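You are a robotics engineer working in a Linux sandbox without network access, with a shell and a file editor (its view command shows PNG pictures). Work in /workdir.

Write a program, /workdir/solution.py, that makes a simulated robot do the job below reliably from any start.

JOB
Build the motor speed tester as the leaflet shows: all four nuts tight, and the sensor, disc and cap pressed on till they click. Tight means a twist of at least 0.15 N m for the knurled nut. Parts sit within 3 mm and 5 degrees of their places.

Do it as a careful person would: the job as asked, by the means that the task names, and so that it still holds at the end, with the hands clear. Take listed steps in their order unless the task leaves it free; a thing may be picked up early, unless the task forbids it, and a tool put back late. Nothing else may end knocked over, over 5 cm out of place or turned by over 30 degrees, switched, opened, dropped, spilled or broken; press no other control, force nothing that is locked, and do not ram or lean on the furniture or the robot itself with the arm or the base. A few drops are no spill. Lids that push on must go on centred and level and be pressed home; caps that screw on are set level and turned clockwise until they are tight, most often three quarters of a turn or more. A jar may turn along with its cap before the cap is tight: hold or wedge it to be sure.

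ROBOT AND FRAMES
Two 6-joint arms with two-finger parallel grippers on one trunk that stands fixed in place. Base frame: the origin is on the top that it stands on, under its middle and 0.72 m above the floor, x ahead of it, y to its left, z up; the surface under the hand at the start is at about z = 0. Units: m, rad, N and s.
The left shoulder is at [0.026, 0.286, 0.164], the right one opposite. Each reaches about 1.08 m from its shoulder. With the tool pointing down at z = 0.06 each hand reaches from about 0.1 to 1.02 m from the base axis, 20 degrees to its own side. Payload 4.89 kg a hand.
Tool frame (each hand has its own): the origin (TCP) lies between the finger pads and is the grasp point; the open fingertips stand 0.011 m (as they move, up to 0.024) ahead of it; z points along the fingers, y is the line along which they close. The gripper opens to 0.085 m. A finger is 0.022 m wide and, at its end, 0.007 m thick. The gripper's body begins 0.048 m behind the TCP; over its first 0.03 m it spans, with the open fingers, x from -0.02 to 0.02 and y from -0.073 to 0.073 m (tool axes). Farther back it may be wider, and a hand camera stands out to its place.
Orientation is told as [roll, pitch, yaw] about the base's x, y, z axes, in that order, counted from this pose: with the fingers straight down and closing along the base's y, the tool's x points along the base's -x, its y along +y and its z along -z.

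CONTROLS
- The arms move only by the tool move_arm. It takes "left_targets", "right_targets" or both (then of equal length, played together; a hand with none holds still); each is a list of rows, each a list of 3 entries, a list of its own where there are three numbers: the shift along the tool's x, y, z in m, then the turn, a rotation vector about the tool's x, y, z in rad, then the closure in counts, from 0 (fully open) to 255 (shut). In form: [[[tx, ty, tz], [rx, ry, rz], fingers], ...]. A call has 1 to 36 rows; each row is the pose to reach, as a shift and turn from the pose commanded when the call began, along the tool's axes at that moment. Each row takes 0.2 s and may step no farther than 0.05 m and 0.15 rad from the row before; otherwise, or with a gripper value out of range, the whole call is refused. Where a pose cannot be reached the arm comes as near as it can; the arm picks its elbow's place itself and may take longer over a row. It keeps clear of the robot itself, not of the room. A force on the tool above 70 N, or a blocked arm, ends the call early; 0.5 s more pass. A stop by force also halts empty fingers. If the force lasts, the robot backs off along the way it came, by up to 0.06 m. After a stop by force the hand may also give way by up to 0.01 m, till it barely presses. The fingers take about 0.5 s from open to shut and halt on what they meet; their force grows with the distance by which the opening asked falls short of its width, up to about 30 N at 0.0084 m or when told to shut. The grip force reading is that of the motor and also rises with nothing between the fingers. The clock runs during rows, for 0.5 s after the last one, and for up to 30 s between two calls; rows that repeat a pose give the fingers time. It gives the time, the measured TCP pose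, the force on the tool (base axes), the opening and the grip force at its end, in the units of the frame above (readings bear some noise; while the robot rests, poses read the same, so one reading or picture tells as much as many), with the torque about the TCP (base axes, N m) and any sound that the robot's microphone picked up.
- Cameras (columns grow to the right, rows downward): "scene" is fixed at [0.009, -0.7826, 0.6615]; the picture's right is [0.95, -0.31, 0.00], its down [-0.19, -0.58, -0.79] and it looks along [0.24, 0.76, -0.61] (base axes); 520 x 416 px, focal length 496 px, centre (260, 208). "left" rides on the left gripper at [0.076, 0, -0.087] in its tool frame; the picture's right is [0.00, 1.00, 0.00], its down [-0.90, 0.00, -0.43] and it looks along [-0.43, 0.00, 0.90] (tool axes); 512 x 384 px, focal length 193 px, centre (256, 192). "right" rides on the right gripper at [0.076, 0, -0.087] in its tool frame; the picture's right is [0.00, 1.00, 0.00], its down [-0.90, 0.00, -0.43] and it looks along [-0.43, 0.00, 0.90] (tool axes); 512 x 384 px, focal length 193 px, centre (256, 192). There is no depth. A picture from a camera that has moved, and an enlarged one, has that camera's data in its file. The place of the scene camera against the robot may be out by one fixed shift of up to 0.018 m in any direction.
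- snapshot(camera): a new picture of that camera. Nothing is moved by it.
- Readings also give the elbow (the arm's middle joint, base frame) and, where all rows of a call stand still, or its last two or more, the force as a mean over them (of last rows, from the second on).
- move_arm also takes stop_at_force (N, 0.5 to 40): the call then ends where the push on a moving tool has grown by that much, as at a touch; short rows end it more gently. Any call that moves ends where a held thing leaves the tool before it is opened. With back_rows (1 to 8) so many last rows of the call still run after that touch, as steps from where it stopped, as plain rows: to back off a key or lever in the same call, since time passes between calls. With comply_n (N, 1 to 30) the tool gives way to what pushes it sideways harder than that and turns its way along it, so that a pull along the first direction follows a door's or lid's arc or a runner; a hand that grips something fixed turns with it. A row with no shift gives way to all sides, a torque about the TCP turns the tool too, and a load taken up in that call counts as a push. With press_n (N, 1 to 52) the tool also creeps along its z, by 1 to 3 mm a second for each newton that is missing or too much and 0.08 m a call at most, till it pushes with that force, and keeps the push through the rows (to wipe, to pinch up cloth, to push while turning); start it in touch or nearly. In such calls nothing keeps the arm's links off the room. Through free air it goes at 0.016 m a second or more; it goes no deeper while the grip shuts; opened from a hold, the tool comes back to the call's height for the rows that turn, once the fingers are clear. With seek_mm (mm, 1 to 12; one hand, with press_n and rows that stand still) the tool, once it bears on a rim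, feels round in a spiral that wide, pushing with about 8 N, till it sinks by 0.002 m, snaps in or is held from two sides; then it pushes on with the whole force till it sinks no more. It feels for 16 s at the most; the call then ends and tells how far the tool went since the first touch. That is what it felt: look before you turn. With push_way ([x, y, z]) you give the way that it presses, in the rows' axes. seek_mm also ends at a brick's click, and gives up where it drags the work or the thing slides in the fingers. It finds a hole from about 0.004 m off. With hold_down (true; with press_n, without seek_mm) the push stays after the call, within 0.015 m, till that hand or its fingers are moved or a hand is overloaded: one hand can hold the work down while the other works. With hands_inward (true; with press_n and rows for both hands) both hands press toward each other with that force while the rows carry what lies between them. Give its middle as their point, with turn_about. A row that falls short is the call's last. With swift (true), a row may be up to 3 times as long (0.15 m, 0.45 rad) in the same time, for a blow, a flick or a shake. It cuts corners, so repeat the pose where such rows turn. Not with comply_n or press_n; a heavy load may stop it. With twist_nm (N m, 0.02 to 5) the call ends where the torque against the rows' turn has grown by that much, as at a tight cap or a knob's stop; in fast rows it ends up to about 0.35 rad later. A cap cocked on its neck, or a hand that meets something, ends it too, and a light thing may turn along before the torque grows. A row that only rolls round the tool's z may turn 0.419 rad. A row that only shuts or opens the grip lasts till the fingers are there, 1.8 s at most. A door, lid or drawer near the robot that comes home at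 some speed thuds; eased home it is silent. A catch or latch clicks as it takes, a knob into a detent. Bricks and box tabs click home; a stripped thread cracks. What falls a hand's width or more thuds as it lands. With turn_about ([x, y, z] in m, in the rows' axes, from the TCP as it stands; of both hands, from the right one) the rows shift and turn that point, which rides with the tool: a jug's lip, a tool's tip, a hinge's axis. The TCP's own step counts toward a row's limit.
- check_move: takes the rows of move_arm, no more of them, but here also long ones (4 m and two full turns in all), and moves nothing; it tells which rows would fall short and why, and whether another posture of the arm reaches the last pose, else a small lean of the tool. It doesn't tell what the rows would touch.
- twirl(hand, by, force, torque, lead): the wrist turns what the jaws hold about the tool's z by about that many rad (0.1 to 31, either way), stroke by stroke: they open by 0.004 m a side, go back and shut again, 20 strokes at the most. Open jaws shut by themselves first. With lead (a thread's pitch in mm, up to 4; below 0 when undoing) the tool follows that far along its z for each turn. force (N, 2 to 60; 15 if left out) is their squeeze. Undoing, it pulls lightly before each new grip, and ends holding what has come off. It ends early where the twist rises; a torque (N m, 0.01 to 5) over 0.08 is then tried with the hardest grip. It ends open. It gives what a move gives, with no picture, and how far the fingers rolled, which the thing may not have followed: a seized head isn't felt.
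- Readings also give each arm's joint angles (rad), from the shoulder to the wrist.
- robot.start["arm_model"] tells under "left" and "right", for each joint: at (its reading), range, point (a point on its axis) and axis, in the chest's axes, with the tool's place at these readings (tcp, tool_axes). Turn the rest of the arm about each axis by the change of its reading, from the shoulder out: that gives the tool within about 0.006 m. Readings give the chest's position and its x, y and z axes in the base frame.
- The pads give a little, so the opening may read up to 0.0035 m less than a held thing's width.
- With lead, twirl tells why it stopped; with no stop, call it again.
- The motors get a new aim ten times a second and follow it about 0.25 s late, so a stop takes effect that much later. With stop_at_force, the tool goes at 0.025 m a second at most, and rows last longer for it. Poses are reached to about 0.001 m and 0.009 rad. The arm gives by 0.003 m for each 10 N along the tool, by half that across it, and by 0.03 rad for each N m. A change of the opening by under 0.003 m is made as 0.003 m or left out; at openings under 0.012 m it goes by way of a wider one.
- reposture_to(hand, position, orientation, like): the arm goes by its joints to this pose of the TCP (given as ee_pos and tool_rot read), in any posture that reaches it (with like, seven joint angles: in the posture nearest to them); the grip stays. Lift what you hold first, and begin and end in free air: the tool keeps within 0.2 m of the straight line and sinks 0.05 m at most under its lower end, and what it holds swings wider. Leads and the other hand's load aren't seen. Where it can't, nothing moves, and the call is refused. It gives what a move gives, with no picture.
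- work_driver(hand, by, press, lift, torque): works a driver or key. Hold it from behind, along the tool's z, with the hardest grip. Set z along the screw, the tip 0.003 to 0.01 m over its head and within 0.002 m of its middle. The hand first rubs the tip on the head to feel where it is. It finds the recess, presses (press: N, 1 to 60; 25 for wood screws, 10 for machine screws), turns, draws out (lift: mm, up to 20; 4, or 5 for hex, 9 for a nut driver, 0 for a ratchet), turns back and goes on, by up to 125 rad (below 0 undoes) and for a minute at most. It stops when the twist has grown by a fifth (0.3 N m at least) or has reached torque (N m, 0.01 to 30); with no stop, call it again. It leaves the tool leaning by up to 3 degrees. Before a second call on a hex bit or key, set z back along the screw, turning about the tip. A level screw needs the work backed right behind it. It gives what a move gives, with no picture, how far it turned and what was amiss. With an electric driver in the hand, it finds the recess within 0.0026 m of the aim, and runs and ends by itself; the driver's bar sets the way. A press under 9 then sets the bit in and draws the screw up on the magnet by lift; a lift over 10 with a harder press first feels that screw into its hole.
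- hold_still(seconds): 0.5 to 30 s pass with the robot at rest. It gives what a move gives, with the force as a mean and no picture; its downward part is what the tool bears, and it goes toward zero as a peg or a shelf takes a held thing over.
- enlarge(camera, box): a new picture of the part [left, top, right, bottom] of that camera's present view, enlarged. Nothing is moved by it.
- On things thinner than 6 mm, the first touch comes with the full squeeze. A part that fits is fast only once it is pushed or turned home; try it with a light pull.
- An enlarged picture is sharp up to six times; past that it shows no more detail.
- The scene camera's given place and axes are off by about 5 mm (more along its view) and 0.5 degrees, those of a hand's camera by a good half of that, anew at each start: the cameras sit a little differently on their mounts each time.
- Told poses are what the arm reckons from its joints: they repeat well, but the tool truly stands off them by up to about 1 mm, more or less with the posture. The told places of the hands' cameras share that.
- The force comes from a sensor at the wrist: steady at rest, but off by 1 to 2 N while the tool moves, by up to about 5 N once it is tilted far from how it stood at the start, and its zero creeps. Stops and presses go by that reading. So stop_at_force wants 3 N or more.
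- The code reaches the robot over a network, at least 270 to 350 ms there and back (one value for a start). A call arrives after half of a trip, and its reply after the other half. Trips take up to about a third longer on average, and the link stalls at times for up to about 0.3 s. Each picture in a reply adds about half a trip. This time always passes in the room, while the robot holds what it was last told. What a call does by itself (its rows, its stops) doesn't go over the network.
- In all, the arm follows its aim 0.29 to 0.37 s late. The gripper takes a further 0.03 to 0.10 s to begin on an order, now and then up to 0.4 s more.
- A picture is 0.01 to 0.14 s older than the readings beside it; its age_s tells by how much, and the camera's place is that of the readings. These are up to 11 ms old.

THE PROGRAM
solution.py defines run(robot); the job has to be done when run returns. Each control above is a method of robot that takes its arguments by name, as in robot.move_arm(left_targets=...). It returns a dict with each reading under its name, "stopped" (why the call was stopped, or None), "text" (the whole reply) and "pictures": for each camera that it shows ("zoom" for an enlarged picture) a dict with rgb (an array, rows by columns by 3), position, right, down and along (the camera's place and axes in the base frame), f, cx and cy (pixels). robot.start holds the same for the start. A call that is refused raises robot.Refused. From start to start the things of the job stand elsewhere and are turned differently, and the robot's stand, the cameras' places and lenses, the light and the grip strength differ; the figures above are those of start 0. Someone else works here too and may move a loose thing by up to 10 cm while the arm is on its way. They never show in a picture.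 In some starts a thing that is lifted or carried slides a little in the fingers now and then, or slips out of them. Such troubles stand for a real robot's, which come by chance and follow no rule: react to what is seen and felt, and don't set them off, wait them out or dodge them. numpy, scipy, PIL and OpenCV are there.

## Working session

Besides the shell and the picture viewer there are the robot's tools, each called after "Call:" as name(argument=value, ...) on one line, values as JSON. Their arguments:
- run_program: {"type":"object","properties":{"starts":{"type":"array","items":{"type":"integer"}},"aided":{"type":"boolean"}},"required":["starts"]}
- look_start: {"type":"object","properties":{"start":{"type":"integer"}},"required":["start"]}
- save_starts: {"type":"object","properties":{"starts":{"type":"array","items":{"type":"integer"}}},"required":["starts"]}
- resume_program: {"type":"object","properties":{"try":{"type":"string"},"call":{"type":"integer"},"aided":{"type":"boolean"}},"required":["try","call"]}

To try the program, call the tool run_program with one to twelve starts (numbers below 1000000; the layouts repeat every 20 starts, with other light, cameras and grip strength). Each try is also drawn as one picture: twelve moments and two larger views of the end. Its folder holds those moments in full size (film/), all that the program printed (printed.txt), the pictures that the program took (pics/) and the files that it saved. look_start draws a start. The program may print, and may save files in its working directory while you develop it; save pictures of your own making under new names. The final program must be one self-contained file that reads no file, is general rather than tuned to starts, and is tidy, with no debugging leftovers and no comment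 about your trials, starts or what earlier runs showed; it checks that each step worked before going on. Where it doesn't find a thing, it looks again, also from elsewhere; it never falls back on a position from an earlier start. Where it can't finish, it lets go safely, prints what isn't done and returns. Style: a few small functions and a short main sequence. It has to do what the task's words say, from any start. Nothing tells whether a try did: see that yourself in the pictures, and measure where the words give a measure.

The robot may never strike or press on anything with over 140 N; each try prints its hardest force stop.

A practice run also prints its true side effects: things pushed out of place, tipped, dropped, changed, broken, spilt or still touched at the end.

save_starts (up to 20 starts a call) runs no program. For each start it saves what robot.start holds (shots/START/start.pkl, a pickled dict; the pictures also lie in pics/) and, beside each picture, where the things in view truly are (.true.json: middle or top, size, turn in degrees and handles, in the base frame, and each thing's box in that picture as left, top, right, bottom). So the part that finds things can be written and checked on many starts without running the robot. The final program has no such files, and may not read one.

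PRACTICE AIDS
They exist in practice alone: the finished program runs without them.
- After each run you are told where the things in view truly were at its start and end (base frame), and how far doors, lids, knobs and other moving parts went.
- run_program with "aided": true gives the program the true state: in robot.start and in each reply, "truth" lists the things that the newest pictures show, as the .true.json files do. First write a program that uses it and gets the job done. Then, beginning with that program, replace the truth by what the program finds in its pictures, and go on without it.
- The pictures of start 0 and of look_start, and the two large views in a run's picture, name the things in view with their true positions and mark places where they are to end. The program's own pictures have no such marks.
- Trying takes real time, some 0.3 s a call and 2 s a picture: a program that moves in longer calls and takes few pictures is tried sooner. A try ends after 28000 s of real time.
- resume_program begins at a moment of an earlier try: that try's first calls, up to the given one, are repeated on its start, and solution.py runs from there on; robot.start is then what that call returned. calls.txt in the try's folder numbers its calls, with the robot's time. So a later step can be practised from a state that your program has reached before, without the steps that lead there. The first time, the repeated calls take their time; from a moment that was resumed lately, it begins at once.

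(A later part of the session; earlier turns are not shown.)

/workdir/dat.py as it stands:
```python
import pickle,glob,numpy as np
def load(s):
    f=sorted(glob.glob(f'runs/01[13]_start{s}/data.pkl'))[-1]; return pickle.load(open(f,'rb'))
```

View /workdir/pics/g.png

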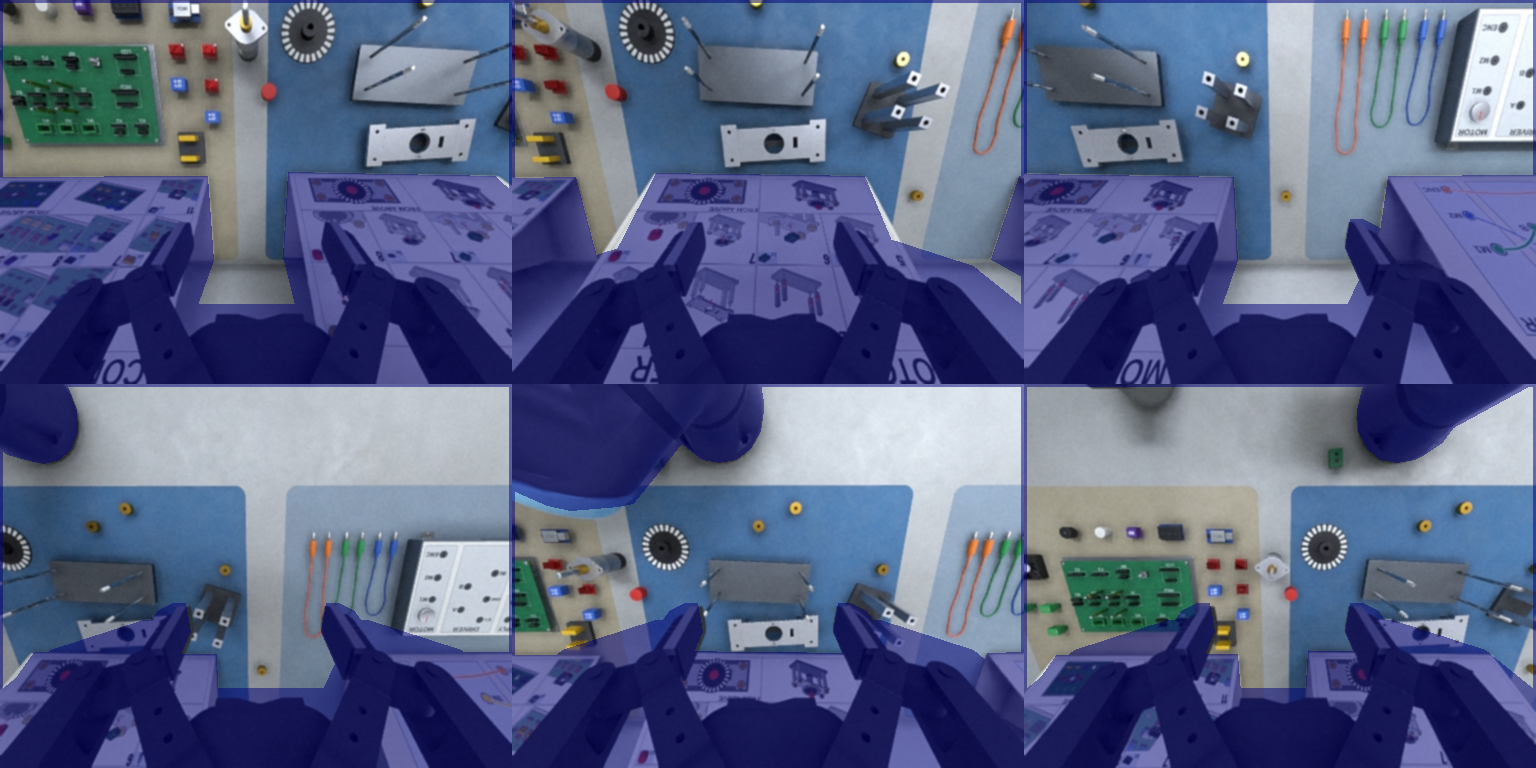

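```bash
cd /workdir && ls -la && cat src/a_geom.py src/b_shapes.py
```

```text
total 120
drwxr-xr-x  7 agent agent  4096 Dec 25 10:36 .
drwxr-xr-x 22 root  root   4096 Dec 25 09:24 ..
-rw-r--r--  1 agent agent  6312 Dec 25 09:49 ba.py
-rw-r--r--  1 agent agent  1390 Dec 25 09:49 cal27.pkl
-rw-r--r--  1 agent agent  1390 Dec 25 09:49 cal7.pkl
-rw-r--r--  1 agent agent   140 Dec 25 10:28 dat.py
-rw-r--r--  1 agent agent  1599 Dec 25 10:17 dev.py
-rw-r--r--  1 agent agent   812 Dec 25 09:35 grid.py
-rw-r--r--  1 agent agent  1717 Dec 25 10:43 lib.py
-rw-r--r--  1 agent agent  1841 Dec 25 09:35 lib0.py
-rw-r--r--  1 agent agent  2821 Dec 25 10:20 main.py
-rw-r--r--  1 agent agent   449 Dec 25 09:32 mont.py
-rw-r--r--  1 agent agent   479 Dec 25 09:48 ortho0.py
drwxr-xr-x  2 agent agent  4096 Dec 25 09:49 pics
drwxr-xr-x 36 agent agent  4096 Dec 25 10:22 runs
drwxr-xr-x 42 agent agent  4096 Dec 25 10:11 shots
-rw-r--r--  1 agent agent  1428 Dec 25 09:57 side.py
-rw-r--r--  1 agent agent 11326 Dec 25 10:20 solution.py
drwxr-xr-x  2 agent agent  4096 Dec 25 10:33 src
drwxr-xr-x  3 agent agent  4096 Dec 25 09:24 start0
-rw-r--r--  1 agent agent   572 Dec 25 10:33 t1.py
-rw-r--r--  1 agent agent   429 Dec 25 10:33 t2.py
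-rw-r--r--  1 agent agent  1798 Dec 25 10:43 t3.py
-rw-r--r--  1 agent agent   405 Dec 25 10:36 t4.py
-rw-r--r--  1 agent agent  2087 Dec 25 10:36 t5.py
-rw-r--r--  1 agent agent   596 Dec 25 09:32 tab.py
"""Build the motor speed tester: posts, top plate, nuts, motor, sensor, disc and cap.

One arm does the work while the other stands aside. Every part is found by laying its known
outline over the hand camera's pictures, is measured again in the fingers, and is then set
down by feel. Poses are 4 x 4 matrices in the base frame. A part's origin is the middle of
its foot; the hand's is the TCP, with z pointing up the fingers and y along their closing.
"""
import re
from dataclasses import dataclass, field
from functools import cache
from itertools import product

import cv2
import numpy as np
from scipy.spatial import ConvexHull
from scipy.spatial.transform import Rotation

PI = np.pi


class Failed(Exception):
    """A step did not work."""


# ---------------------------------------------------------------- poses

def pose(x=0.0, y=0.0, z=0.0, yaw=0.0, pitch=0.0, roll=0.0):
    T = np.eye(4)
    T[:3, :3] = Rotation.from_euler("xyz", [roll, pitch, yaw]).as_matrix()
    T[:3, 3] = x, y, z
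    return T


def nudge(step):
    """The pose made of a shift (first three) and a rotation vector (last three)."""
    T = np.eye(4)
    T[:3, :3] = cv2.Rodrigues(np.array(step[3:6], float))[0]
    T[:3, 3] = step[:3]
    return T


def step_to(A, B):
    """The shift and rotation vector from pose A to pose B, in the axes of A."""
    T = inv(A) @ B
    return np.r_[T[:3, 3], Rotation.from_matrix(T[:3, :3]).as_rotvec()]


def inv(T):
    return np.linalg.inv(T)


def moved(T, points):
    return np.asarray(points) @ T[:3, :3].T + T[:3, 3]


def raised(T, dz):
    return pose(z=dz) @ T


def yaw_of(T):
    return np.arctan2(T[1, 0] - T[0, 1], T[0, 0] + T[1, 1])


def tilt_of(T):
    return np.arccos(min(1.0, T[2, 2]))


def wrap(angle, period=2 * PI):
    return (angle + period / 2) % period - period / 2


def apart(A, B):
    """The level distance between two poses."""
    return np.hypot(*(A[:2, 3] - B[:2, 3]))


# ---------------------------------------------------------------- shapes (drawn in mm)

def ring(radius, x=0, y=0, sides=32):
    angles = np.linspace(0, 2 * PI, sides, endpoint=False)
    return [x, y] + radius / np.cos(PI / sides) * np.c_[np.cos(angles), np.sin(angles)]


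def oblong(half_x, half_y, x=0, y=0):
    return [x, y] + np.array([(-1, -1), (1, -1), (1, 1), (-1, 1)]) * [half_x, half_y]


def wrapped(*outlines):
    points = np.vstack(outlines)
    return points[ConvexHull(points).vertices]


def rim(outline, z):
    return np.c_[outline, np.full(len(outline), z)]


def prism(outline, low, high):
    return np.r_[rim(outline, low), rim(outline, high)]


def dotted(starts, ends, spacing):
    """Points along the given lines, and the direction of the line at each."""
    points, ways = [np.zeros((0, 3))], [np.zeros((0, 3))]
    for a, b in zip(starts, ends):
        length = np.linalg.norm(b - a)
        count = max(1, round(length / spacing))
        points.append(np.linspace(a, b, 2 * count + 1)[1::2])
        ways.append(np.tile((b - a) / length, (count, 1)))
    return np.vstack(points) / 1000, np.vstack(ways)


class Shape:
    """Convex blocks that fill a thing, and the closed outlines that a picture shows of it."""

    def __init__(self, name, blocks, outlines=(), spacing=3, period=0.0, hue=None, leans=False):
        self.name, self.period, self.hue = name, period, hue
        hulls = [ConvexHull(block) for block in blocks]
        self.blocks = [hull.points[hull.vertices] / 1000 for hull in hulls]
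        self.walls = [np.unique(hull.equations.round(5), axis=0) / [1, 1, 1, 1000] for hull in hulls]
        seams = np.vstack([hull.points[hull.simplices[:, [0, 1, 1, 2, 2, 0]].reshape(-1, 2)]
                           for hull in hulls])
        skin = np.vstack([dotted(seams[:, 0], seams[:, 1], 5)[0], *self.blocks])
        self.skin = skin[np.unique((skin / 0.003).round(), axis=0, return_index=True)[1]]
        self.radius = np.hypot(*skin[:, :2].T).max()
        self.height = skin[:, 2].max()
        self.play = (0.006, 0.006, 0.012 * leans, 0.03 * leans, 0.1 * leans,
                     min(period / 2, 0.006 / self.radius))
        self.edges, self.ways = dotted([p for loop in outlines for p in loop],
                                       [p for loop in outlines for p in np.roll(loop, -1, 0)], spacing)

    def distance(self, points):
        """How far points (in the shape's own axes) lie outside it, at the least."""
        return np.min([(points @ w[:, :3].T + w[:, 3]).max(-1) for w in self.walls], axis=0)


@dataclass(eq=False)
class Thing:
    shape: Shape
    pose: np.ndarray
    score: float = 0.0

    def gap(self, other):
        rough = apart(self.pose, other.pose) - self.shape.radius - other.shape.radius
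        if rough > 0.03 + 0.2 * (tilt_of(self.pose) + tilt_of(other.pose)):
            return 0.03
        T = inv(self.pose) @ other.pose
        return min(0.03, self.shape.distance(moved(T, other.shape.skin)).min(),
                   other.shape.distance(moved(inv(T), self.shape.skin)).min())

    def hides(self, points, eye):
        """Which of the points this thing hides from the eye."""
        points, eye = moved(inv(self.pose), points), moved(inv(self.pose), eye)
        hidden = np.zeros(len(points), bool)
        for walls in self.shape.walls:
            start = points @ walls[:, :3].T + walls[:, 3] + 0.0003
            rise = (eye - points) @ walls[:, :3].T + 1e-12
            enter = np.where(rise < 0, -start / rise, 0).max(1)
            leave = np.where(rise > 0, -start / rise, 1).min(1)
            hidden |= np.maximum(enter, 0) < leave
        return hidden


def gap(these, those):
    return min([a.gap(b) for a in these for b in those], default=0.03)


def stripe(index):
    angles = (index + 0.75) * PI / 12 + np.array([-1, -1, 1, 1]) * 0.0675
    return np.c_[np.cos(angles), np.sin(angles)] * np.array([33, 44.25, 44.25, 33])[:, None]


def flattened(outline, flat):
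    """A round outline with a flat on its +y side."""
    return wrapped(np.minimum(outline, [np.inf, flat]))


STUDS = [(x, y) for x in (-80, 80) for y in (-25, 25)]
RACK_PEGS = [(x, y) for x in (-22, 22) for y in (-22, 22)]
PLATE_RIM = np.array([(94, 37), (66, 37), (66, 29), (-66, 29), (-66, 37), (-94, 37)])
FLANGE = wrapped(ring(20), ring(5.5, 0, 23.5, 16), ring(5.5, 0, -23.5, 16))
POST_TOP = [rim(oblong(7.4, 7.4), 90), rim(ring(3.75, sides=16), 90)]

BASE = Shape("base",
             [prism(oblong(100, 42), 0, 12)] + [prism(ring(3, *p, 8), 12, 119) for p in STUDS],
             [rim(oblong(100, 42), 12)] + [rim(ring(2.05, *p, 12), 120) for p in STUDS],
             spacing=5, period=PI)
RACK = Shape("post rack",
             [prism(oblong(40, 40), 0, 8)] + [prism(oblong(7.5, 7.5, *p), 8, 98) for p in RACK_PEGS],
             [rim(oblong(40, 40), 8)] + [loop + (*p, 8) for p in RACK_PEGS for loop in POST_TOP],
             period=PI / 2)
POST = Shape("post", [prism(oblong(7.5, 7.5), 0, 90)], POST_TOP, spacing=1.5, period=PI / 2)
PLATE = Shape("top plate",
              [prism(oblong(66, 29), 0, 8), prism(oblong(14, 37, 80), 0, 8),
               prism(oblong(14, 37, -80), 0, 8), prism(oblong(2, 26), 8, 15)],
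              [rim(np.r_[PLATE_RIM, -PLATE_RIM], 8), rim(ring(19.1), 8),
               rim(oblong(4.3, 10.3, -39), 8)] + [rim(ring(3.65, *p, 12), 8) for p in STUDS],
              spacing=4, period=2 * PI, leans=True)
NUT = Shape("nut", [prism(ring(11, sides=16), 0, 14)],
            [rim(ring(10.25), 14), rim(ring(3.3, sides=16), 14)], hue=42)
MOTOR = Shape("motor",
              [prism(ring(18, sides=16), 0, 71), prism(FLANGE, 71, 76),
               prism(ring(7.75, sides=12), 76, 88), prism(ring(5, sides=12), 88, 117)],
              [rim(FLANGE, 76), rim(ring(2.4, 0, 23.5, 12), 76), rim(ring(2.4, 0, -23.5, 12), 76),
               rim(ring(7.75, sides=24), 88)], period=PI)
SENSOR = Shape("sensor", [prism(oblong(11, 14), 7, 19), prism(oblong(4, 10), 0, 7)],
               [rim(oblong(11, 14), 19), rim(oblong(3, 3, 0, 5), 20), rim(oblong(3, 3, 0, -5), 20)],
               spacing=2, period=PI, hue=145)
DISC = Shape("disc", [prism(ring(46, sides=24), 0, 3.7), prism(ring(12.5, sides=16), 3.7, 18)],
             [rim(stripe(k), 3.7) for k in range(24)], spacing=6, period=PI / 12)
CAP = Shape("cap", [prism(ring(13, sides=16), 0, 18)], [rim(ring(12.5), 18)], hue=0)
LEAFLET = Shape("leaflet",
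                [np.array([(x, y, z) for y in (-210, 210) for x, z in ((0, 0), (193, 265), (193, 0))])],
                [np.array([(0, -210, 0), (0, 210, 0), (193, 210, 265), (193, -210, 265)])], spacing=10)


COLUMN = Shape("arm's foot", [prism(ring(76, sides=16), 0, 25), prism(ring(62, sides=16), 25, 235)])
HOUSING = Shape("arm's shoulder",
                [np.r_[prism(ring(66, sides=12), 0, 165), prism(ring(35, sides=12), 0, 205)]])
UPPER_ARM = Shape("upper arm", [prism(ring(52, sides=8), z, z + 100) for z in range(0, 400, 100)])


def tip_length(opening):
    """How far the fingertips stand ahead of the TCP."""
    return 0.057 * np.sqrt(1 - (opening / 0.114 - 0.104) ** 2) - 0.0329


@cache
def gripper(opening):
    """The hand's shape at an opening given in mm."""
    w, tip = opening / 2, -1000 * tip_length(opening / 1000)
    finger = [[(11, w, tip), (11, w + 7.5, tip), (11, w + 13, tip + 7), (11, w + 13, tip + 38),
               (11, w, tip + 38)],
              [(14, w + 8, tip + 20), (14, w + 14, tip + 20), (20, w + 34, tip + 45), (20, w, tip + 38),
               (20, 63 + w / 3, 65 + w * 0.7), (20, 30, 105), (20, 12, 60)]]
    blocks = [np.r_[np.multiply(part, [1, side, 1]), np.multiply(part, [-1, side, 1])]
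              for part in finger for side in (-1, 1)]
    return Shape("hand", blocks + [
        prism(oblong(20, 30), 49, 103), prism(oblong(37, 30), 75, 103),
        prism(ring(46, sides=12), 103, 300),
        prism(oblong(13, 18, 43), 85, 125), prism(oblong(31, 14, -68), 84, 120)])
```

```bash
cd /workdir && cat src/c_vision.py src/d_arm.py main.py dev.py lib.py
```

```text
# ---------------------------------------------------------------- pictures

MOUNT_SPREAD = np.array([0.003, 0.003, 0.006, 0.005, 0.005, 0.005])


class View:
    """A picture and its camera. The mount is the camera's error, shared by all its pictures."""

    def __init__(self, picture, mount, cover=()):
        self.told = np.eye(4)
        self.told[:3] = np.transpose([picture[k] for k in ("right", "down", "along", "position")])
        self.mount, self.focal, self.middle = mount, picture["f"], (picture["cx"], picture["cy"])
        self.colour = cv2.GaussianBlur(np.float32(picture["rgb"]), (0, 0), 0.8)
        tone = np.log(self.colour + 20)
        self.tone = 2 * tone - tone.mean(2, keepdims=True)
        self.clear = np.pad(np.ones(np.subtract(tone.shape[:2], 6), np.float32), 3)
        self.mask(cover)

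    def mask(self, things):
        """Leave the part of the picture that these things cover out of account."""
        for thing in things:
            for block in thing.shape.blocks:
                points = moved(thing.pose, block)
                if self.depth(points).min() > 0.005:
                    cv2.fillConvexPoly(self.clear, cv2.convexHull(np.int32(self.pixels(points))), 0)

    @property
    def camera(self):
        return self.told @ nudge(self.mount)

    def depth(self, points):
        return moved(inv(self.camera), points)[..., 2]

    def pixels(self, points):
        seen = moved(inv(self.camera), points)
        return seen[..., :2] / np.maximum(seen[..., 2:], 1e-3) * self.focal + self.middle

    def normals(self, points, ways):
        """Where edges lie in the picture, and the directions across them."""
        at = self.pixels(points)
        along = self.pixels(points + 1e-4 * ways) - at
        return at, along[..., ::-1] * [1, -1] / (np.linalg.norm(along, axis=-1, keepdims=True) + 1e-9)

    def visible(self, thing, others=()):
        points = moved(thing.pose, thing.shape.edges)
        seen = lookup(self.clear, self.pixels(points)[None])[0] > 0.99
        for other in (thing, *others):
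            seen &= ~other.hides(points, self.camera[:3, 3])
        return seen


def lookup(image, pixels, way=cv2.INTER_LINEAR):
    return cv2.remap(image, np.float32(np.clip(pixels - 0.5, -9, 9999)), None, way)


def edge_field(tone):
    """Each pixel's edge as a vector at twice its normal's angle, of length 0 to 1."""
    gx, gy = cv2.Sobel(tone, -1, 1, 0) / 8, cv2.Sobel(tone, -1, 0, 1) / 8
    field = np.dstack([(gx * gx - gy * gy).sum(2), 2 * (gx * gy).sum(2)])
    return field / (np.linalg.norm(field, axis=2, keepdims=True) + 0.0025)


def doubled(normals):
    x, y = normals[..., 0], normals[..., 1]
    return np.stack([x * x - y * y, 2 * x * y], -1)


def tinted(colour, hue):
    """How well colours match a strong hue (in degrees), from 0 to 1. Glare may be any hue."""
    hsv = cv2.cvtColor(np.float32(colour) / 255, cv2.COLOR_RGB2HSV)
    match = (np.clip(2 - abs(wrap(hsv[..., 0] - hue, 360)) / 16, 0, 1)
             * np.clip(hsv[..., 1] * 6 - 1.5, 0, 1))
    return np.maximum(match, 0.6 * (colour[..., :2].min(-1) > 235))


# ---------------------------------------------------------------- finding things on the table

CELL = 0.002


class Survey:
    """Pictures of the table, laid out flat at any height and searched for outlines."""

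    def __init__(self, views, middle, size=(0.75, 1.2)):
        self.views, self.layers = views, {}
        self.corner = np.subtract(middle, np.divide(size, 2))
        self.grid = self.corner + CELL * np.dstack(
            np.meshgrid(*(np.arange(round(s / CELL)) for s in size)))

    def layer(self, z):
        """The edges, the colours and the part that is seen, at one height."""
        if z not in self.layers:
            points = np.dstack([self.grid, np.full(self.grid.shape[:2], z)])
            layers, total = 0, 0
            for view in self.views:
                at = view.pixels(points)
                steep = (view.camera[2, 3] - z) / np.linalg.norm(points - view.camera[:3, 3], axis=2)
                weight = np.float32(cv2.erode(lookup(view.clear, at), np.ones((5, 5))) * steep ** 8)
                both = np.dstack([edge_field(lookup(view.tone, at)), lookup(view.colour, at)])
                layers, total = layers + both * weight[..., None], total + weight
            layers /= total[..., None] + 1e-6
            self.layers[z] = layers[..., :2], layers[..., 2:], total > 0.01
        return self.layers[z]

    def match(self, shape, z, yaw):
        """How well the shape's outline fits at each place, turned so and standing at height z."""
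        points = moved(pose(z=z, yaw=yaw), shape.edges)
        across = doubled(moved(pose(yaw=yaw + PI / 2), shape.ways))
        margin = int(shape.radius / CELL) + 2
        rows, columns = self.grid.shape[:2]
        total = np.zeros((rows, columns), np.float32)
        for level in np.unique(points[:, 2].round(3)):
            field = np.pad(self.layer(level)[0].transpose(2, 0, 1), [(0, 0)] + [(margin, margin)] * 2)
            chosen = points[:, 2].round(3) == level
            cells = np.int32((points[chosen, :2] / CELL).round()) + margin
            for (i, j), weights in zip(cells, across[chosen] / len(points)):
                for plane, weight in zip(field, weights):
                    total = cv2.scaleAdd(plane[j:j + rows, i:i + columns], weight, total)
        return total

    def candidates(self, shape, count, heights=(0.0,)):
        """The likeliest places of a shape, best first."""
        turns = max(1, int(min(shape.period, PI) * shape.radius / 0.004))
        trials = list(product(heights, np.arange(turns) * min(shape.period, PI) / turns))
        best, index = np.full(self.grid.shape[:2], -1, np.float32), 0
        for k, trial in enumerate(trials):
            score = self.match(shape, *trial)
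            best, index = np.maximum(best, score), np.where(score > best, k, index)
        if shape.hue is not None:
            tint = tinted(self.layer(shape.edges[0, 2].round(3))[1], shape.hue)
            best *= np.clip(0.3 + cv2.blur(tint, (7, 7)), 0, 1)
        found = []
        for _ in range(count):
            j, i = np.unravel_index(best.argmax(), best.shape)
            found.append(Thing(shape, pose(*self.grid[j, i], *trials[index[j, i]]), best[j, i]))
            cv2.circle(best, (i, j), int(max(0.012, 0.6 * shape.radius) / CELL), -1, -1)
        return found


# ---------------------------------------------------------------- measuring things

def rate(poses, points, ways, view, blur):
    """For each pose, the sum of the edges met by an outline, and how many of its points show."""
    field = cv2.GaussianBlur(edge_field(view.tone), (0, 0), blur)
    turns = poses[:, :3, :3].transpose(0, 2, 1)
    at, across = view.normals(points @ turns + poses[:, None, :3, 3], ways @ turns)
    clear = lookup(view.clear, at)
    return ((lookup(field, at) * doubled(across)).sum(2) * clear).sum(1), clear.sum(1)


def search(thing, views, spread, others=()):
    """Move a thing to the best of many poses round it; spread bounds each of the six ways."""
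    dice = np.random.default_rng(0)
    best = thing.pose
    for scale in 1.0, 0.4, 0.15:
        steps = dice.uniform(-scale, scale, (1500, 6)) * spread
        poses = np.tile(np.eye(4), (len(steps), 1, 1))
        poses[:, :3, :3], poses[:, :3, 3] = Rotation.from_rotvec(steps[:, 3:]).as_matrix(), steps[:, :3]
        poses, total = best @ poses, 0
        for view in views:
            seen = view.visible(thing, others)
            if seen.any():
                blur = 0.7 + 0.1 * scale * max(spread[:3]) * view.focal / view.depth(best[:3, 3])
                total = total + rate(poses, thing.shape.edges[seen], thing.shape.ways[seen], view, blur)[0]
        best = poses[np.argmax(total)]
    thing.pose = best


def nearest_edges(view, points, ways, reach):
    """The picture's edge next to each point: its place, its normal and whether there is one."""
    at, across = view.normals(points, ways)
    offsets = np.arange(-reach - 1.25, reach + 1.3, 0.25)
    colours = lookup(view.colour, at[:, None] + offsets[:, None] * across[:, None], cv2.INTER_CUBIC)
    change = colours[:, 8:] - colours[:, :-8]
    slope = np.linalg.norm(2 * change - change.mean(2, keepdims=True), axis=2)
    slope /= colours.mean((1, 2))[:, None] + 20
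    before, here, after, offsets = slope[:, :-2], slope[:, 1:-1], slope[:, 2:], offsets[5:-5]
    merit = ((here >= before) & (here > after)) * here * np.exp(-(offsets / reach) ** 2)
    pick = np.arange(len(at)), merit.argmax(1)
    shift = offsets[pick[1]] + 0.125 * (after - before)[pick] / (2 * here - before - after + 1e-9)[pick]
    return at + np.clip(shift, -reach, reach)[:, None] * across, across, merit[pick] > 0.05


def solve(misfit, values, prior, sigma):
    """One round of least squares that heeds the prior and pays little heed to stray edges."""
    misses = misfit(values)
    slopes = np.transpose([(misfit(values + 1e-5 * e) - misses) / 1e-5 for e in np.eye(len(values))])
    step = np.zeros(len(values))
    for _ in range(12):
        weighed = slopes.T / (0.1 + (misses + slopes @ step) ** 2)
        step = -np.linalg.solve(weighed @ slopes + np.diag(sigma ** -2),
                                weighed @ misses + (values - prior) / sigma ** 2)
    return misfit(values + step)


def snap(things, views, spreads, others=(), mount_spread=np.zeros(6), slack=0.0015):
    """Fit things to the edges in the pictures, and score each by the share of its outline found.

    With a mount_spread, the camera's mount is fitted along with them.
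    """
    starts, mount = [thing.pose for thing in things], views[0].mount
    sigma = np.vstack([*spreads, mount_spread])
    state, free = np.vstack([np.zeros((len(things), 6)), mount]), sigma > 0
    prior = state[free]

    def misfit(values):
        state[free] = values
        mount[:] = state[-1]
        for thing, start, step in zip(things, starts, state):
            thing.pose = start @ nudge(step)
        return np.concatenate([((view.pixels(moved(thing.pose, points)) - at) * across).sum(1) / reach
                               for thing, view, points, at, across, reach in pairs] + [[]])

    for leeway in np.geomspace(slack, 0.0003, 7):
        pairs, shown = [], dict.fromkeys(things, 0)
        for thing, view in product(things, views):
            seen = view.visible(thing, others)
            if seen.any():
                points, ways = thing.shape.edges[seen], thing.shape.ways[seen] @ thing.pose[:3, :3].T
                reach = 1 + leeway * view.focal / view.depth(moved(thing.pose, points.mean(0)))
                at, across, found = nearest_edges(view, moved(thing.pose, points), ways, reach)
                pairs.append((thing, view, points[found], at[found], across[found], reach))
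                shown[thing] += seen.sum()
        misses = solve(misfit, state[free], prior, sigma[free])
    met = [thing for thing, _, points, *_ in pairs for _ in points]
    met = [thing for thing, miss in zip(met, misses) if abs(miss) < 0.5]
    for thing in things:
        thing.score = met.count(thing) / max(shown[thing], 0.25 * len(thing.shape.edges))


def measure(thing, views, spread=None, others=()):
    """A copy of the thing, where the pictures show it."""
    thing, spread = Thing(thing.shape, thing.pose), spread or thing.shape.play
    search(thing, views, spread, others)
    snap([thing], views, [spread], others)
    return thing


def find_leaflets(views, middle):
    """The leaflets that stand behind and beside the mat."""
    places = np.array(list(product(np.arange(0.35, 0.65, 0.005), middle + np.arange(-0.8, 0.8, 0.01))))
    poses = np.tile(np.eye(4), (len(places), 1, 1))
    poses[:, :2, 3] = places
    met, shown = np.sum([rate(poses, LEAFLET.edges[::3], LEAFLET.ways[::3], view, 1.5)
                         for view in views], axis=0)
    merit, found = met / (shown + 10), []
    while merit.max() > 0:
        best = merit.argmax()
        merit[abs(places[:, 1] - places[best, 1]) < 0.45] = 0
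        found.append(measure(Thing(LEAFLET, poses[best]), views, (0.02, 0.03, 0, 0, 0, 0.07)))
    return found


# ---------------------------------------------------------------- the arm

TRAVEL_Z = 0.29
FULL_OPENING = 0.085
TO_TOOL = np.array([-1, 1, -1, -1, 1, -1])


class Arm:
    """One arm, moved to absolute poses of its hand."""

    def __init__(self, robot, side):
        self.robot, self.side = robot, side
        self.sign = 1 if side == "right" else -1
        self.shoulder = np.add(robot.start["chest position"],
                               robot.start["arm_model"][side]["point"][0])
        self.reply = robot.start
        self.aim = self.hand
        self.opening = FULL_OPENING

    def read(self, name):
        return self.reply[f"{self.side}_{name}"]

    @property
    def hand(self):
        return pose(*self.read("ee_pos"), *self.read("tool_rot")[::-1])

    def posture(self, H):
        """The arm's heading, its wrist's roll and its upper arm's lean; None out of reach."""
        wrist = moved(H, [0, 0, 0.242]) - self.shoulder
        if np.hypot(*wrist[:2]) < 0.15:
            return None
        heading = (np.arctan2(wrist[1], wrist[0])
                   - self.sign * np.arcsin(0.134 / np.hypot(*wrist[:2])))
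        across = np.array([-np.sin(heading), np.cos(heading), 0])
        ahead = np.cross(across, H[:3, 2])
        ahead /= np.linalg.norm(ahead)
        roll = np.arctan2(-ahead @ H[:3, 1], ahead @ H[:3, 0])
        fold = wrist - 0.1 * ahead - 0.134 * self.sign * across
        span = np.linalg.norm(fold)
        if not 0.16 < span < 0.8:
            return None
        lean = (np.arctan2(fold @ np.cross(across, [0, 0, 1]), fold[2])
                - np.arccos((0.425 ** 2 + span ** 2 - 0.392 ** 2) / (2 * 0.425 * span)))
        return heading, roll, lean

    def body(self, H):
        """The arm's foot, its shoulder, which swings low over the table, and its upper arm."""
        heading, _, lean = self.posture(H)
        joint = pose(*self.shoulder, heading)
        return [Thing(COLUMN, pose(*self.shoulder[:2])),
                Thing(HOUSING, joint @ pose(roll=-self.sign * PI / 2)),
                Thing(UPPER_ARM, joint @ pose(y=0.134 * self.sign, pitch=lean))]

    def route(self, A, B):
        """Poses from A to B: straight, but wide of the shoulder and of the wrist's stop."""
        def spell(H):
            x, y, z = H[:3, 3] - self.shoulder
            heading, roll, _ = self.posture(H) or (np.arctan2(y, x), 0, 0)
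            yaw = heading + roll + wrap(yaw_of(H) - heading - roll)
            lean = Rotation.from_matrix((H @ pose(yaw=-yaw))[:3, :3]).as_rotvec()
            return np.r_[x, y, z, lean, yaw]

        line = np.linspace(spell(A), spell(B), 400)
        radius = np.hypot(line[:, 0], line[:, 1])
        line[:, :2] *= np.maximum(1, min(radius[0], radius[-1], 0.3) / radius)[:, None]
        steps = np.diff(line, axis=0)
        cost = np.maximum(np.linalg.norm(steps[:, :3], axis=1) / 0.044,
                          np.linalg.norm(steps[:, 3:], axis=1) / 0.13).cumsum()
        marks = np.linspace(0, cost[-1], int(cost[-1]) + 2)[1:]
        return [pose(*self.shoulder) @ nudge(p) @ pose(yaw=p[6])
                for p in line[1 + np.searchsorted(cost, marks)]]

    def rows(self, path):
        closure = int(round(255 * (1 - self.opening / FULL_OPENING)))
        steps = [step_to(self.aim, H) * TO_TOOL for H in path]
        return {f"{self.side}_targets": [[list(s[:3]), list(s[3:]), closure] for s in steps]}

    def follow(self, path, **options):
        """Play a path; tell whether it ran to its end."""
        while path:
            part, path = path[:20], path[20:]
            self.reply = self.robot.move_arm(**self.rows(part + part[-1:]), **options)
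            miss = step_to(part[-1], self.hand)
            arrived = np.linalg.norm(miss[:3]) < 0.003 and np.linalg.norm(miss[3:]) < 0.03
            if self.reply["stopped"] or not arrived:
                self.aim = self.hand
                return False
            self.aim = part[-1] @ nudge(miss * 0.4)
        return True

    def straight(self, H, row=0.04, **options):
        step = step_to(self.aim, H)
        count = int(max(np.linalg.norm(step[:3]) / row, np.linalg.norm(step[3:]) / 0.135)) + 1
        path = [self.aim @ nudge(step * k / count) for k in range(1, count + 1)]
        return self.follow(path, **options)

    def travel(self, H, height=TRAVEL_Z):
        """Go to H by way of the given height."""
        top = max(height, H[2, 3])
        corners = [self.aim, raised(self.aim, max(0, top - self.aim[2, 3])),
                   raised(H, top - H[2, 3]), H]
        path = [P for A, B in zip(corners, corners[1:]) if abs(step_to(A, B)).max() > 1e-4
                for P in self.route(A, B)]
        if not self.follow(path):
            raise Failed(f"the arm did not get there: {self.reply['stopped']}")

    def stand_aside(self):
        """Draw the hand in and swing it out to the arm's own side."""
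        x, y = self.aim[:2, 3] - self.shoulder[:2]
        for bearing, yaw in (np.arctan2(y, x), 0), (-1.4 * self.sign,) * 2:
            self.travel(pose(*self.shoulder[:2], 0.35, bearing) @ pose(0.42, yaw=yaw - bearing))

import pickle
def proj(pic,P):
    d=np.asarray(P,float)-pic['position']
    z=d@pic['along']
    return np.stack([pic['cx']+pic['f']*(d@pic['right'])/z, pic['cy']+pic['f']*(d@pic['down'])/z],-1)
def find_mat(pic):
    x,y=np.meshgrid(np.arange(0.05,0.7,.01),np.arange(-1.2,1.2,.01),indexing='ij'); P=np.stack([x,y,0*x],-1)
    uv=proj(pic,P).astype(np.float32); f=cv2.remap(pic['rgb'],uv[...,0],uv[...,1],1).astype(float)
    f[(P-pic['position'])@pic['along']<0]=0
    b=(f[...,2]-np.maximum(f[...,0],0.7*f[...,1]))/(f[...,2]+f[...,0]+10)
    m=(b>0.72*np.percentile(b,97))&(f[...,2]<200)
    s=np.convolve(m.sum(0),np.ones(54),'same'); return y[0][s>=0.97*s.max()].mean()
def run(robot):
    yc=find_mat(robot.start['pictures']['scene']); print('mat',yc)
    side='left' if yc>0 else 'right'
    Arm(robot,'right' if yc>0 else 'left').stand_aside()
    a=Arm(robot,side); D={'survey':[],'looks':[],'yc':yc,'side':side}; T=list(robot.start['truth'])
    def merge(r):
        for t in r['truth']:
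            if not any(u['name']==t['name'] and np.linalg.norm(np.subtract(u['centre'],t['centre']))<0.01 for u in T): T.append(t)
    CAM=pose(-0.076,0,0.087)
    for x,dy in [(0.46,-.29),(0.46,0),(0.46,.29),(0.24,.29),(0.24,0),(0.24,-.29)]:
        H=pose(x,yc+dy,0.38,0,0.18)@inv(CAM)
        a.travel(H); r=robot.snapshot(camera=side); merge(r); D['survey'].append(r['pictures'][side])
    done=False
    sizes={'steel base':0.3,'top plate':0.25,'square post':0.11,'test motor':0.09,'speed sensor':0.06,'striped disc':0.13,'shaft cap':0.06,'knurled nut':0.06}
    todo=[t for t in T if t['name'] in sizes]
    posts=[t for t in todo if t['name']=='square post']; pc=np.mean([t['centre'] for t in posts],0)
    todo=[t for t in todo if t['name']!='square post']+[dict(posts[0],centre=list(pc))]
    todo.sort(key=lambda t:t['centre'][1])
    for t in todo:
        P=np.array(t['centre']); P[2]=t['foot_top_z'][1] if t['name']!='steel base' else 0.08
        d=P-a.shoulder; yaw=np.arctan2(d[1],d[0]); r=np.hypot(*d[:2])
        if t['name'] in('steel base','top plate'): yaw+=wrap(np.radians(t['yaw'])+PI/2-yaw,PI)
        back=0.03; 
        H=pose(P[0],P[1],0.27 if P[0]<0.55 else 0.3,yaw)@pose(0.076-back); H[0,3]=min(H[0,3],0.58)
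        e=H[:2,3]-a.shoulder[:2]; H[:2,3]=a.shoulder[:2]+e*max(1,0.24/np.hypot(*e))
        try: a.travel(H)
        except Failed as e: print(t['name'],e,a.reply['text']); continue
        pic=robot.snapshot(camera=side)['pictures'][side]
        u,v=proj(pic,P); w=max(43,sizes[t['name']]*193/((P-pic['position'])@pic['along'])/2)
        box=[int(max(0,u-w)),int(max(0,v-w*.75)),int(min(512,u+w)),int(min(384,v+w*.75))]
        z=robot.enlarge(camera=side,box=box)['pictures']['zoom']
        D['looks'].append((t,pic,z))
    D['truth']=T
    pickle.dump(D,open('data.pkl','wb'))


# ---------------------------------------------------------------- development only
import pickle as _pk, time as _time, traceback as _tb
class _Logged:
    def __init__(s, robot):
        s._r=robot; s.start=robot.start; s.Refused=robot.Refused; s._n=0; s._f=open('log.txt','w'); s.pics=[]; s.truth=robot.start.get('truth')
    def note(s,*a):
        print('##',*a,file=s._f,flush=True)
    def __getattr__(s,name):
        fn=getattr(s._r,name)
        def call(**kw):
            s._n+=1
            short={k:(f'{len(v)} rows last {np.round(v[-1][0],4).tolist()} {np.round(v[-1][1],3).tolist()} {v[-1][2]}' if k.endswith('targets') else v) for k,v in kw.items()}
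            print(f'[{s._n}] {name} {short} cpu={_time.process_time():.1f}',file=s._f)
            try: r=fn(**kw)
            except Exception as e:
                print('   EXC',e,file=s._f,flush=True); raise
            skip=('joint angles','elbow','chest')
            print('    '+' | '.join(l for l in r['text'].split('\n') if l and not any(k in l for k in skip)),file=s._f,flush=True)
            for k,p in r.get('pictures',{}).items():
                q={a:b for a,b in p.items()}; q['rgb']=cv2.imencode('.png',p['rgb'])[1]; q['n']=s._n; q['kind']=k; q['truth']=r.get('truth'); q['hand']=getattr(s,'last',None)
                with open('pics.pkl','ab') as f: _pk.dump(q,f)
            if 'left_ee_pos' in r: s.last={k:v for k,v in r.items() if k.startswith(('left_','right_'))}
            if r.get('truth'): s.truth=r['truth']
            return r
        return call
_run=run
def run(robot):
    _run(_Logged(robot))
import glob
for _f in sorted(glob.glob('/workdir/src/[a-y]_*.py')): exec(compile(open(_f).read(),_f,'exec'))
from dat import load
import pickle,time,sys
np.set_printoptions(precision=4,suppress=True,linewidth=170)
def hand_of(pic):
    C=np.eye(4); C[:3]=np.transpose([pic[k] for k in("right","down","along","position")])
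    M=np.eye(4); a=np.arctan2(.43,.9); M[:3]=np.array([[0,1,0],[np.cos(a),0,np.sin(a)],[np.sin(a),0,-np.cos(a)],[-.076,0,.087]]).T
    return C@inv(M)
def mkview(pic,mount=None,w=85): return View(pic,np.zeros(6) if mount is None else mount,[Thing(gripper(w),hand_of(pic))])
NAMES={'steel base':BASE,'top plate':PLATE,'square post':RACK,'test motor':MOTOR,'speed sensor':SENSOR,'striped disc':DISC,'shaft cap':CAP,'knurled nut':NUT}
def show(view,things,scale=1):
    im=np.uint8(view.colour[...,::-1]).copy(); im[view.clear<.5]=im[view.clear<.5]//2+np.uint8([60,0,0])
    im=cv2.resize(im,None,fx=scale,fy=scale)
    for t in things:
        vis=view.visible(t)
        for (u,v),s in zip(view.pixels(moved(t.pose,t.shape.edges)),vis):
            if s: cv2.circle(im,(int(u*scale*8-4),int(v*scale*8-4)),8,(0,0,255),-1,cv2.LINE_AA,3)
    return im
def tile(ims,n,name='pics/g.png'):
    H=max(i.shape[0] for i in ims);W=max(i.shape[1] for i in ims); ims=[np.pad(i,((0,H-i.shape[0]),(0,W-i.shape[1]),(0,0))) for i in ims]
    while len(ims)%n: ims.append(ims[0]*0)
    cv2.imwrite(name,np.vstack([np.hstack(ims[i:i+n]) for i in range(0,len(ims),n)]))
class FakeRobot:
    def __init__(s,n): s.start=pickle.load(open(f'/workdir/shots/{n%20}/start.pkl','rb'))
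def armview(pic,mount,arm,w=85):
    H=hand_of(pic); return View(pic,mount,[Thing(gripper(w),H)]+(arm.body(H) if arm.posture(H) else []))
```

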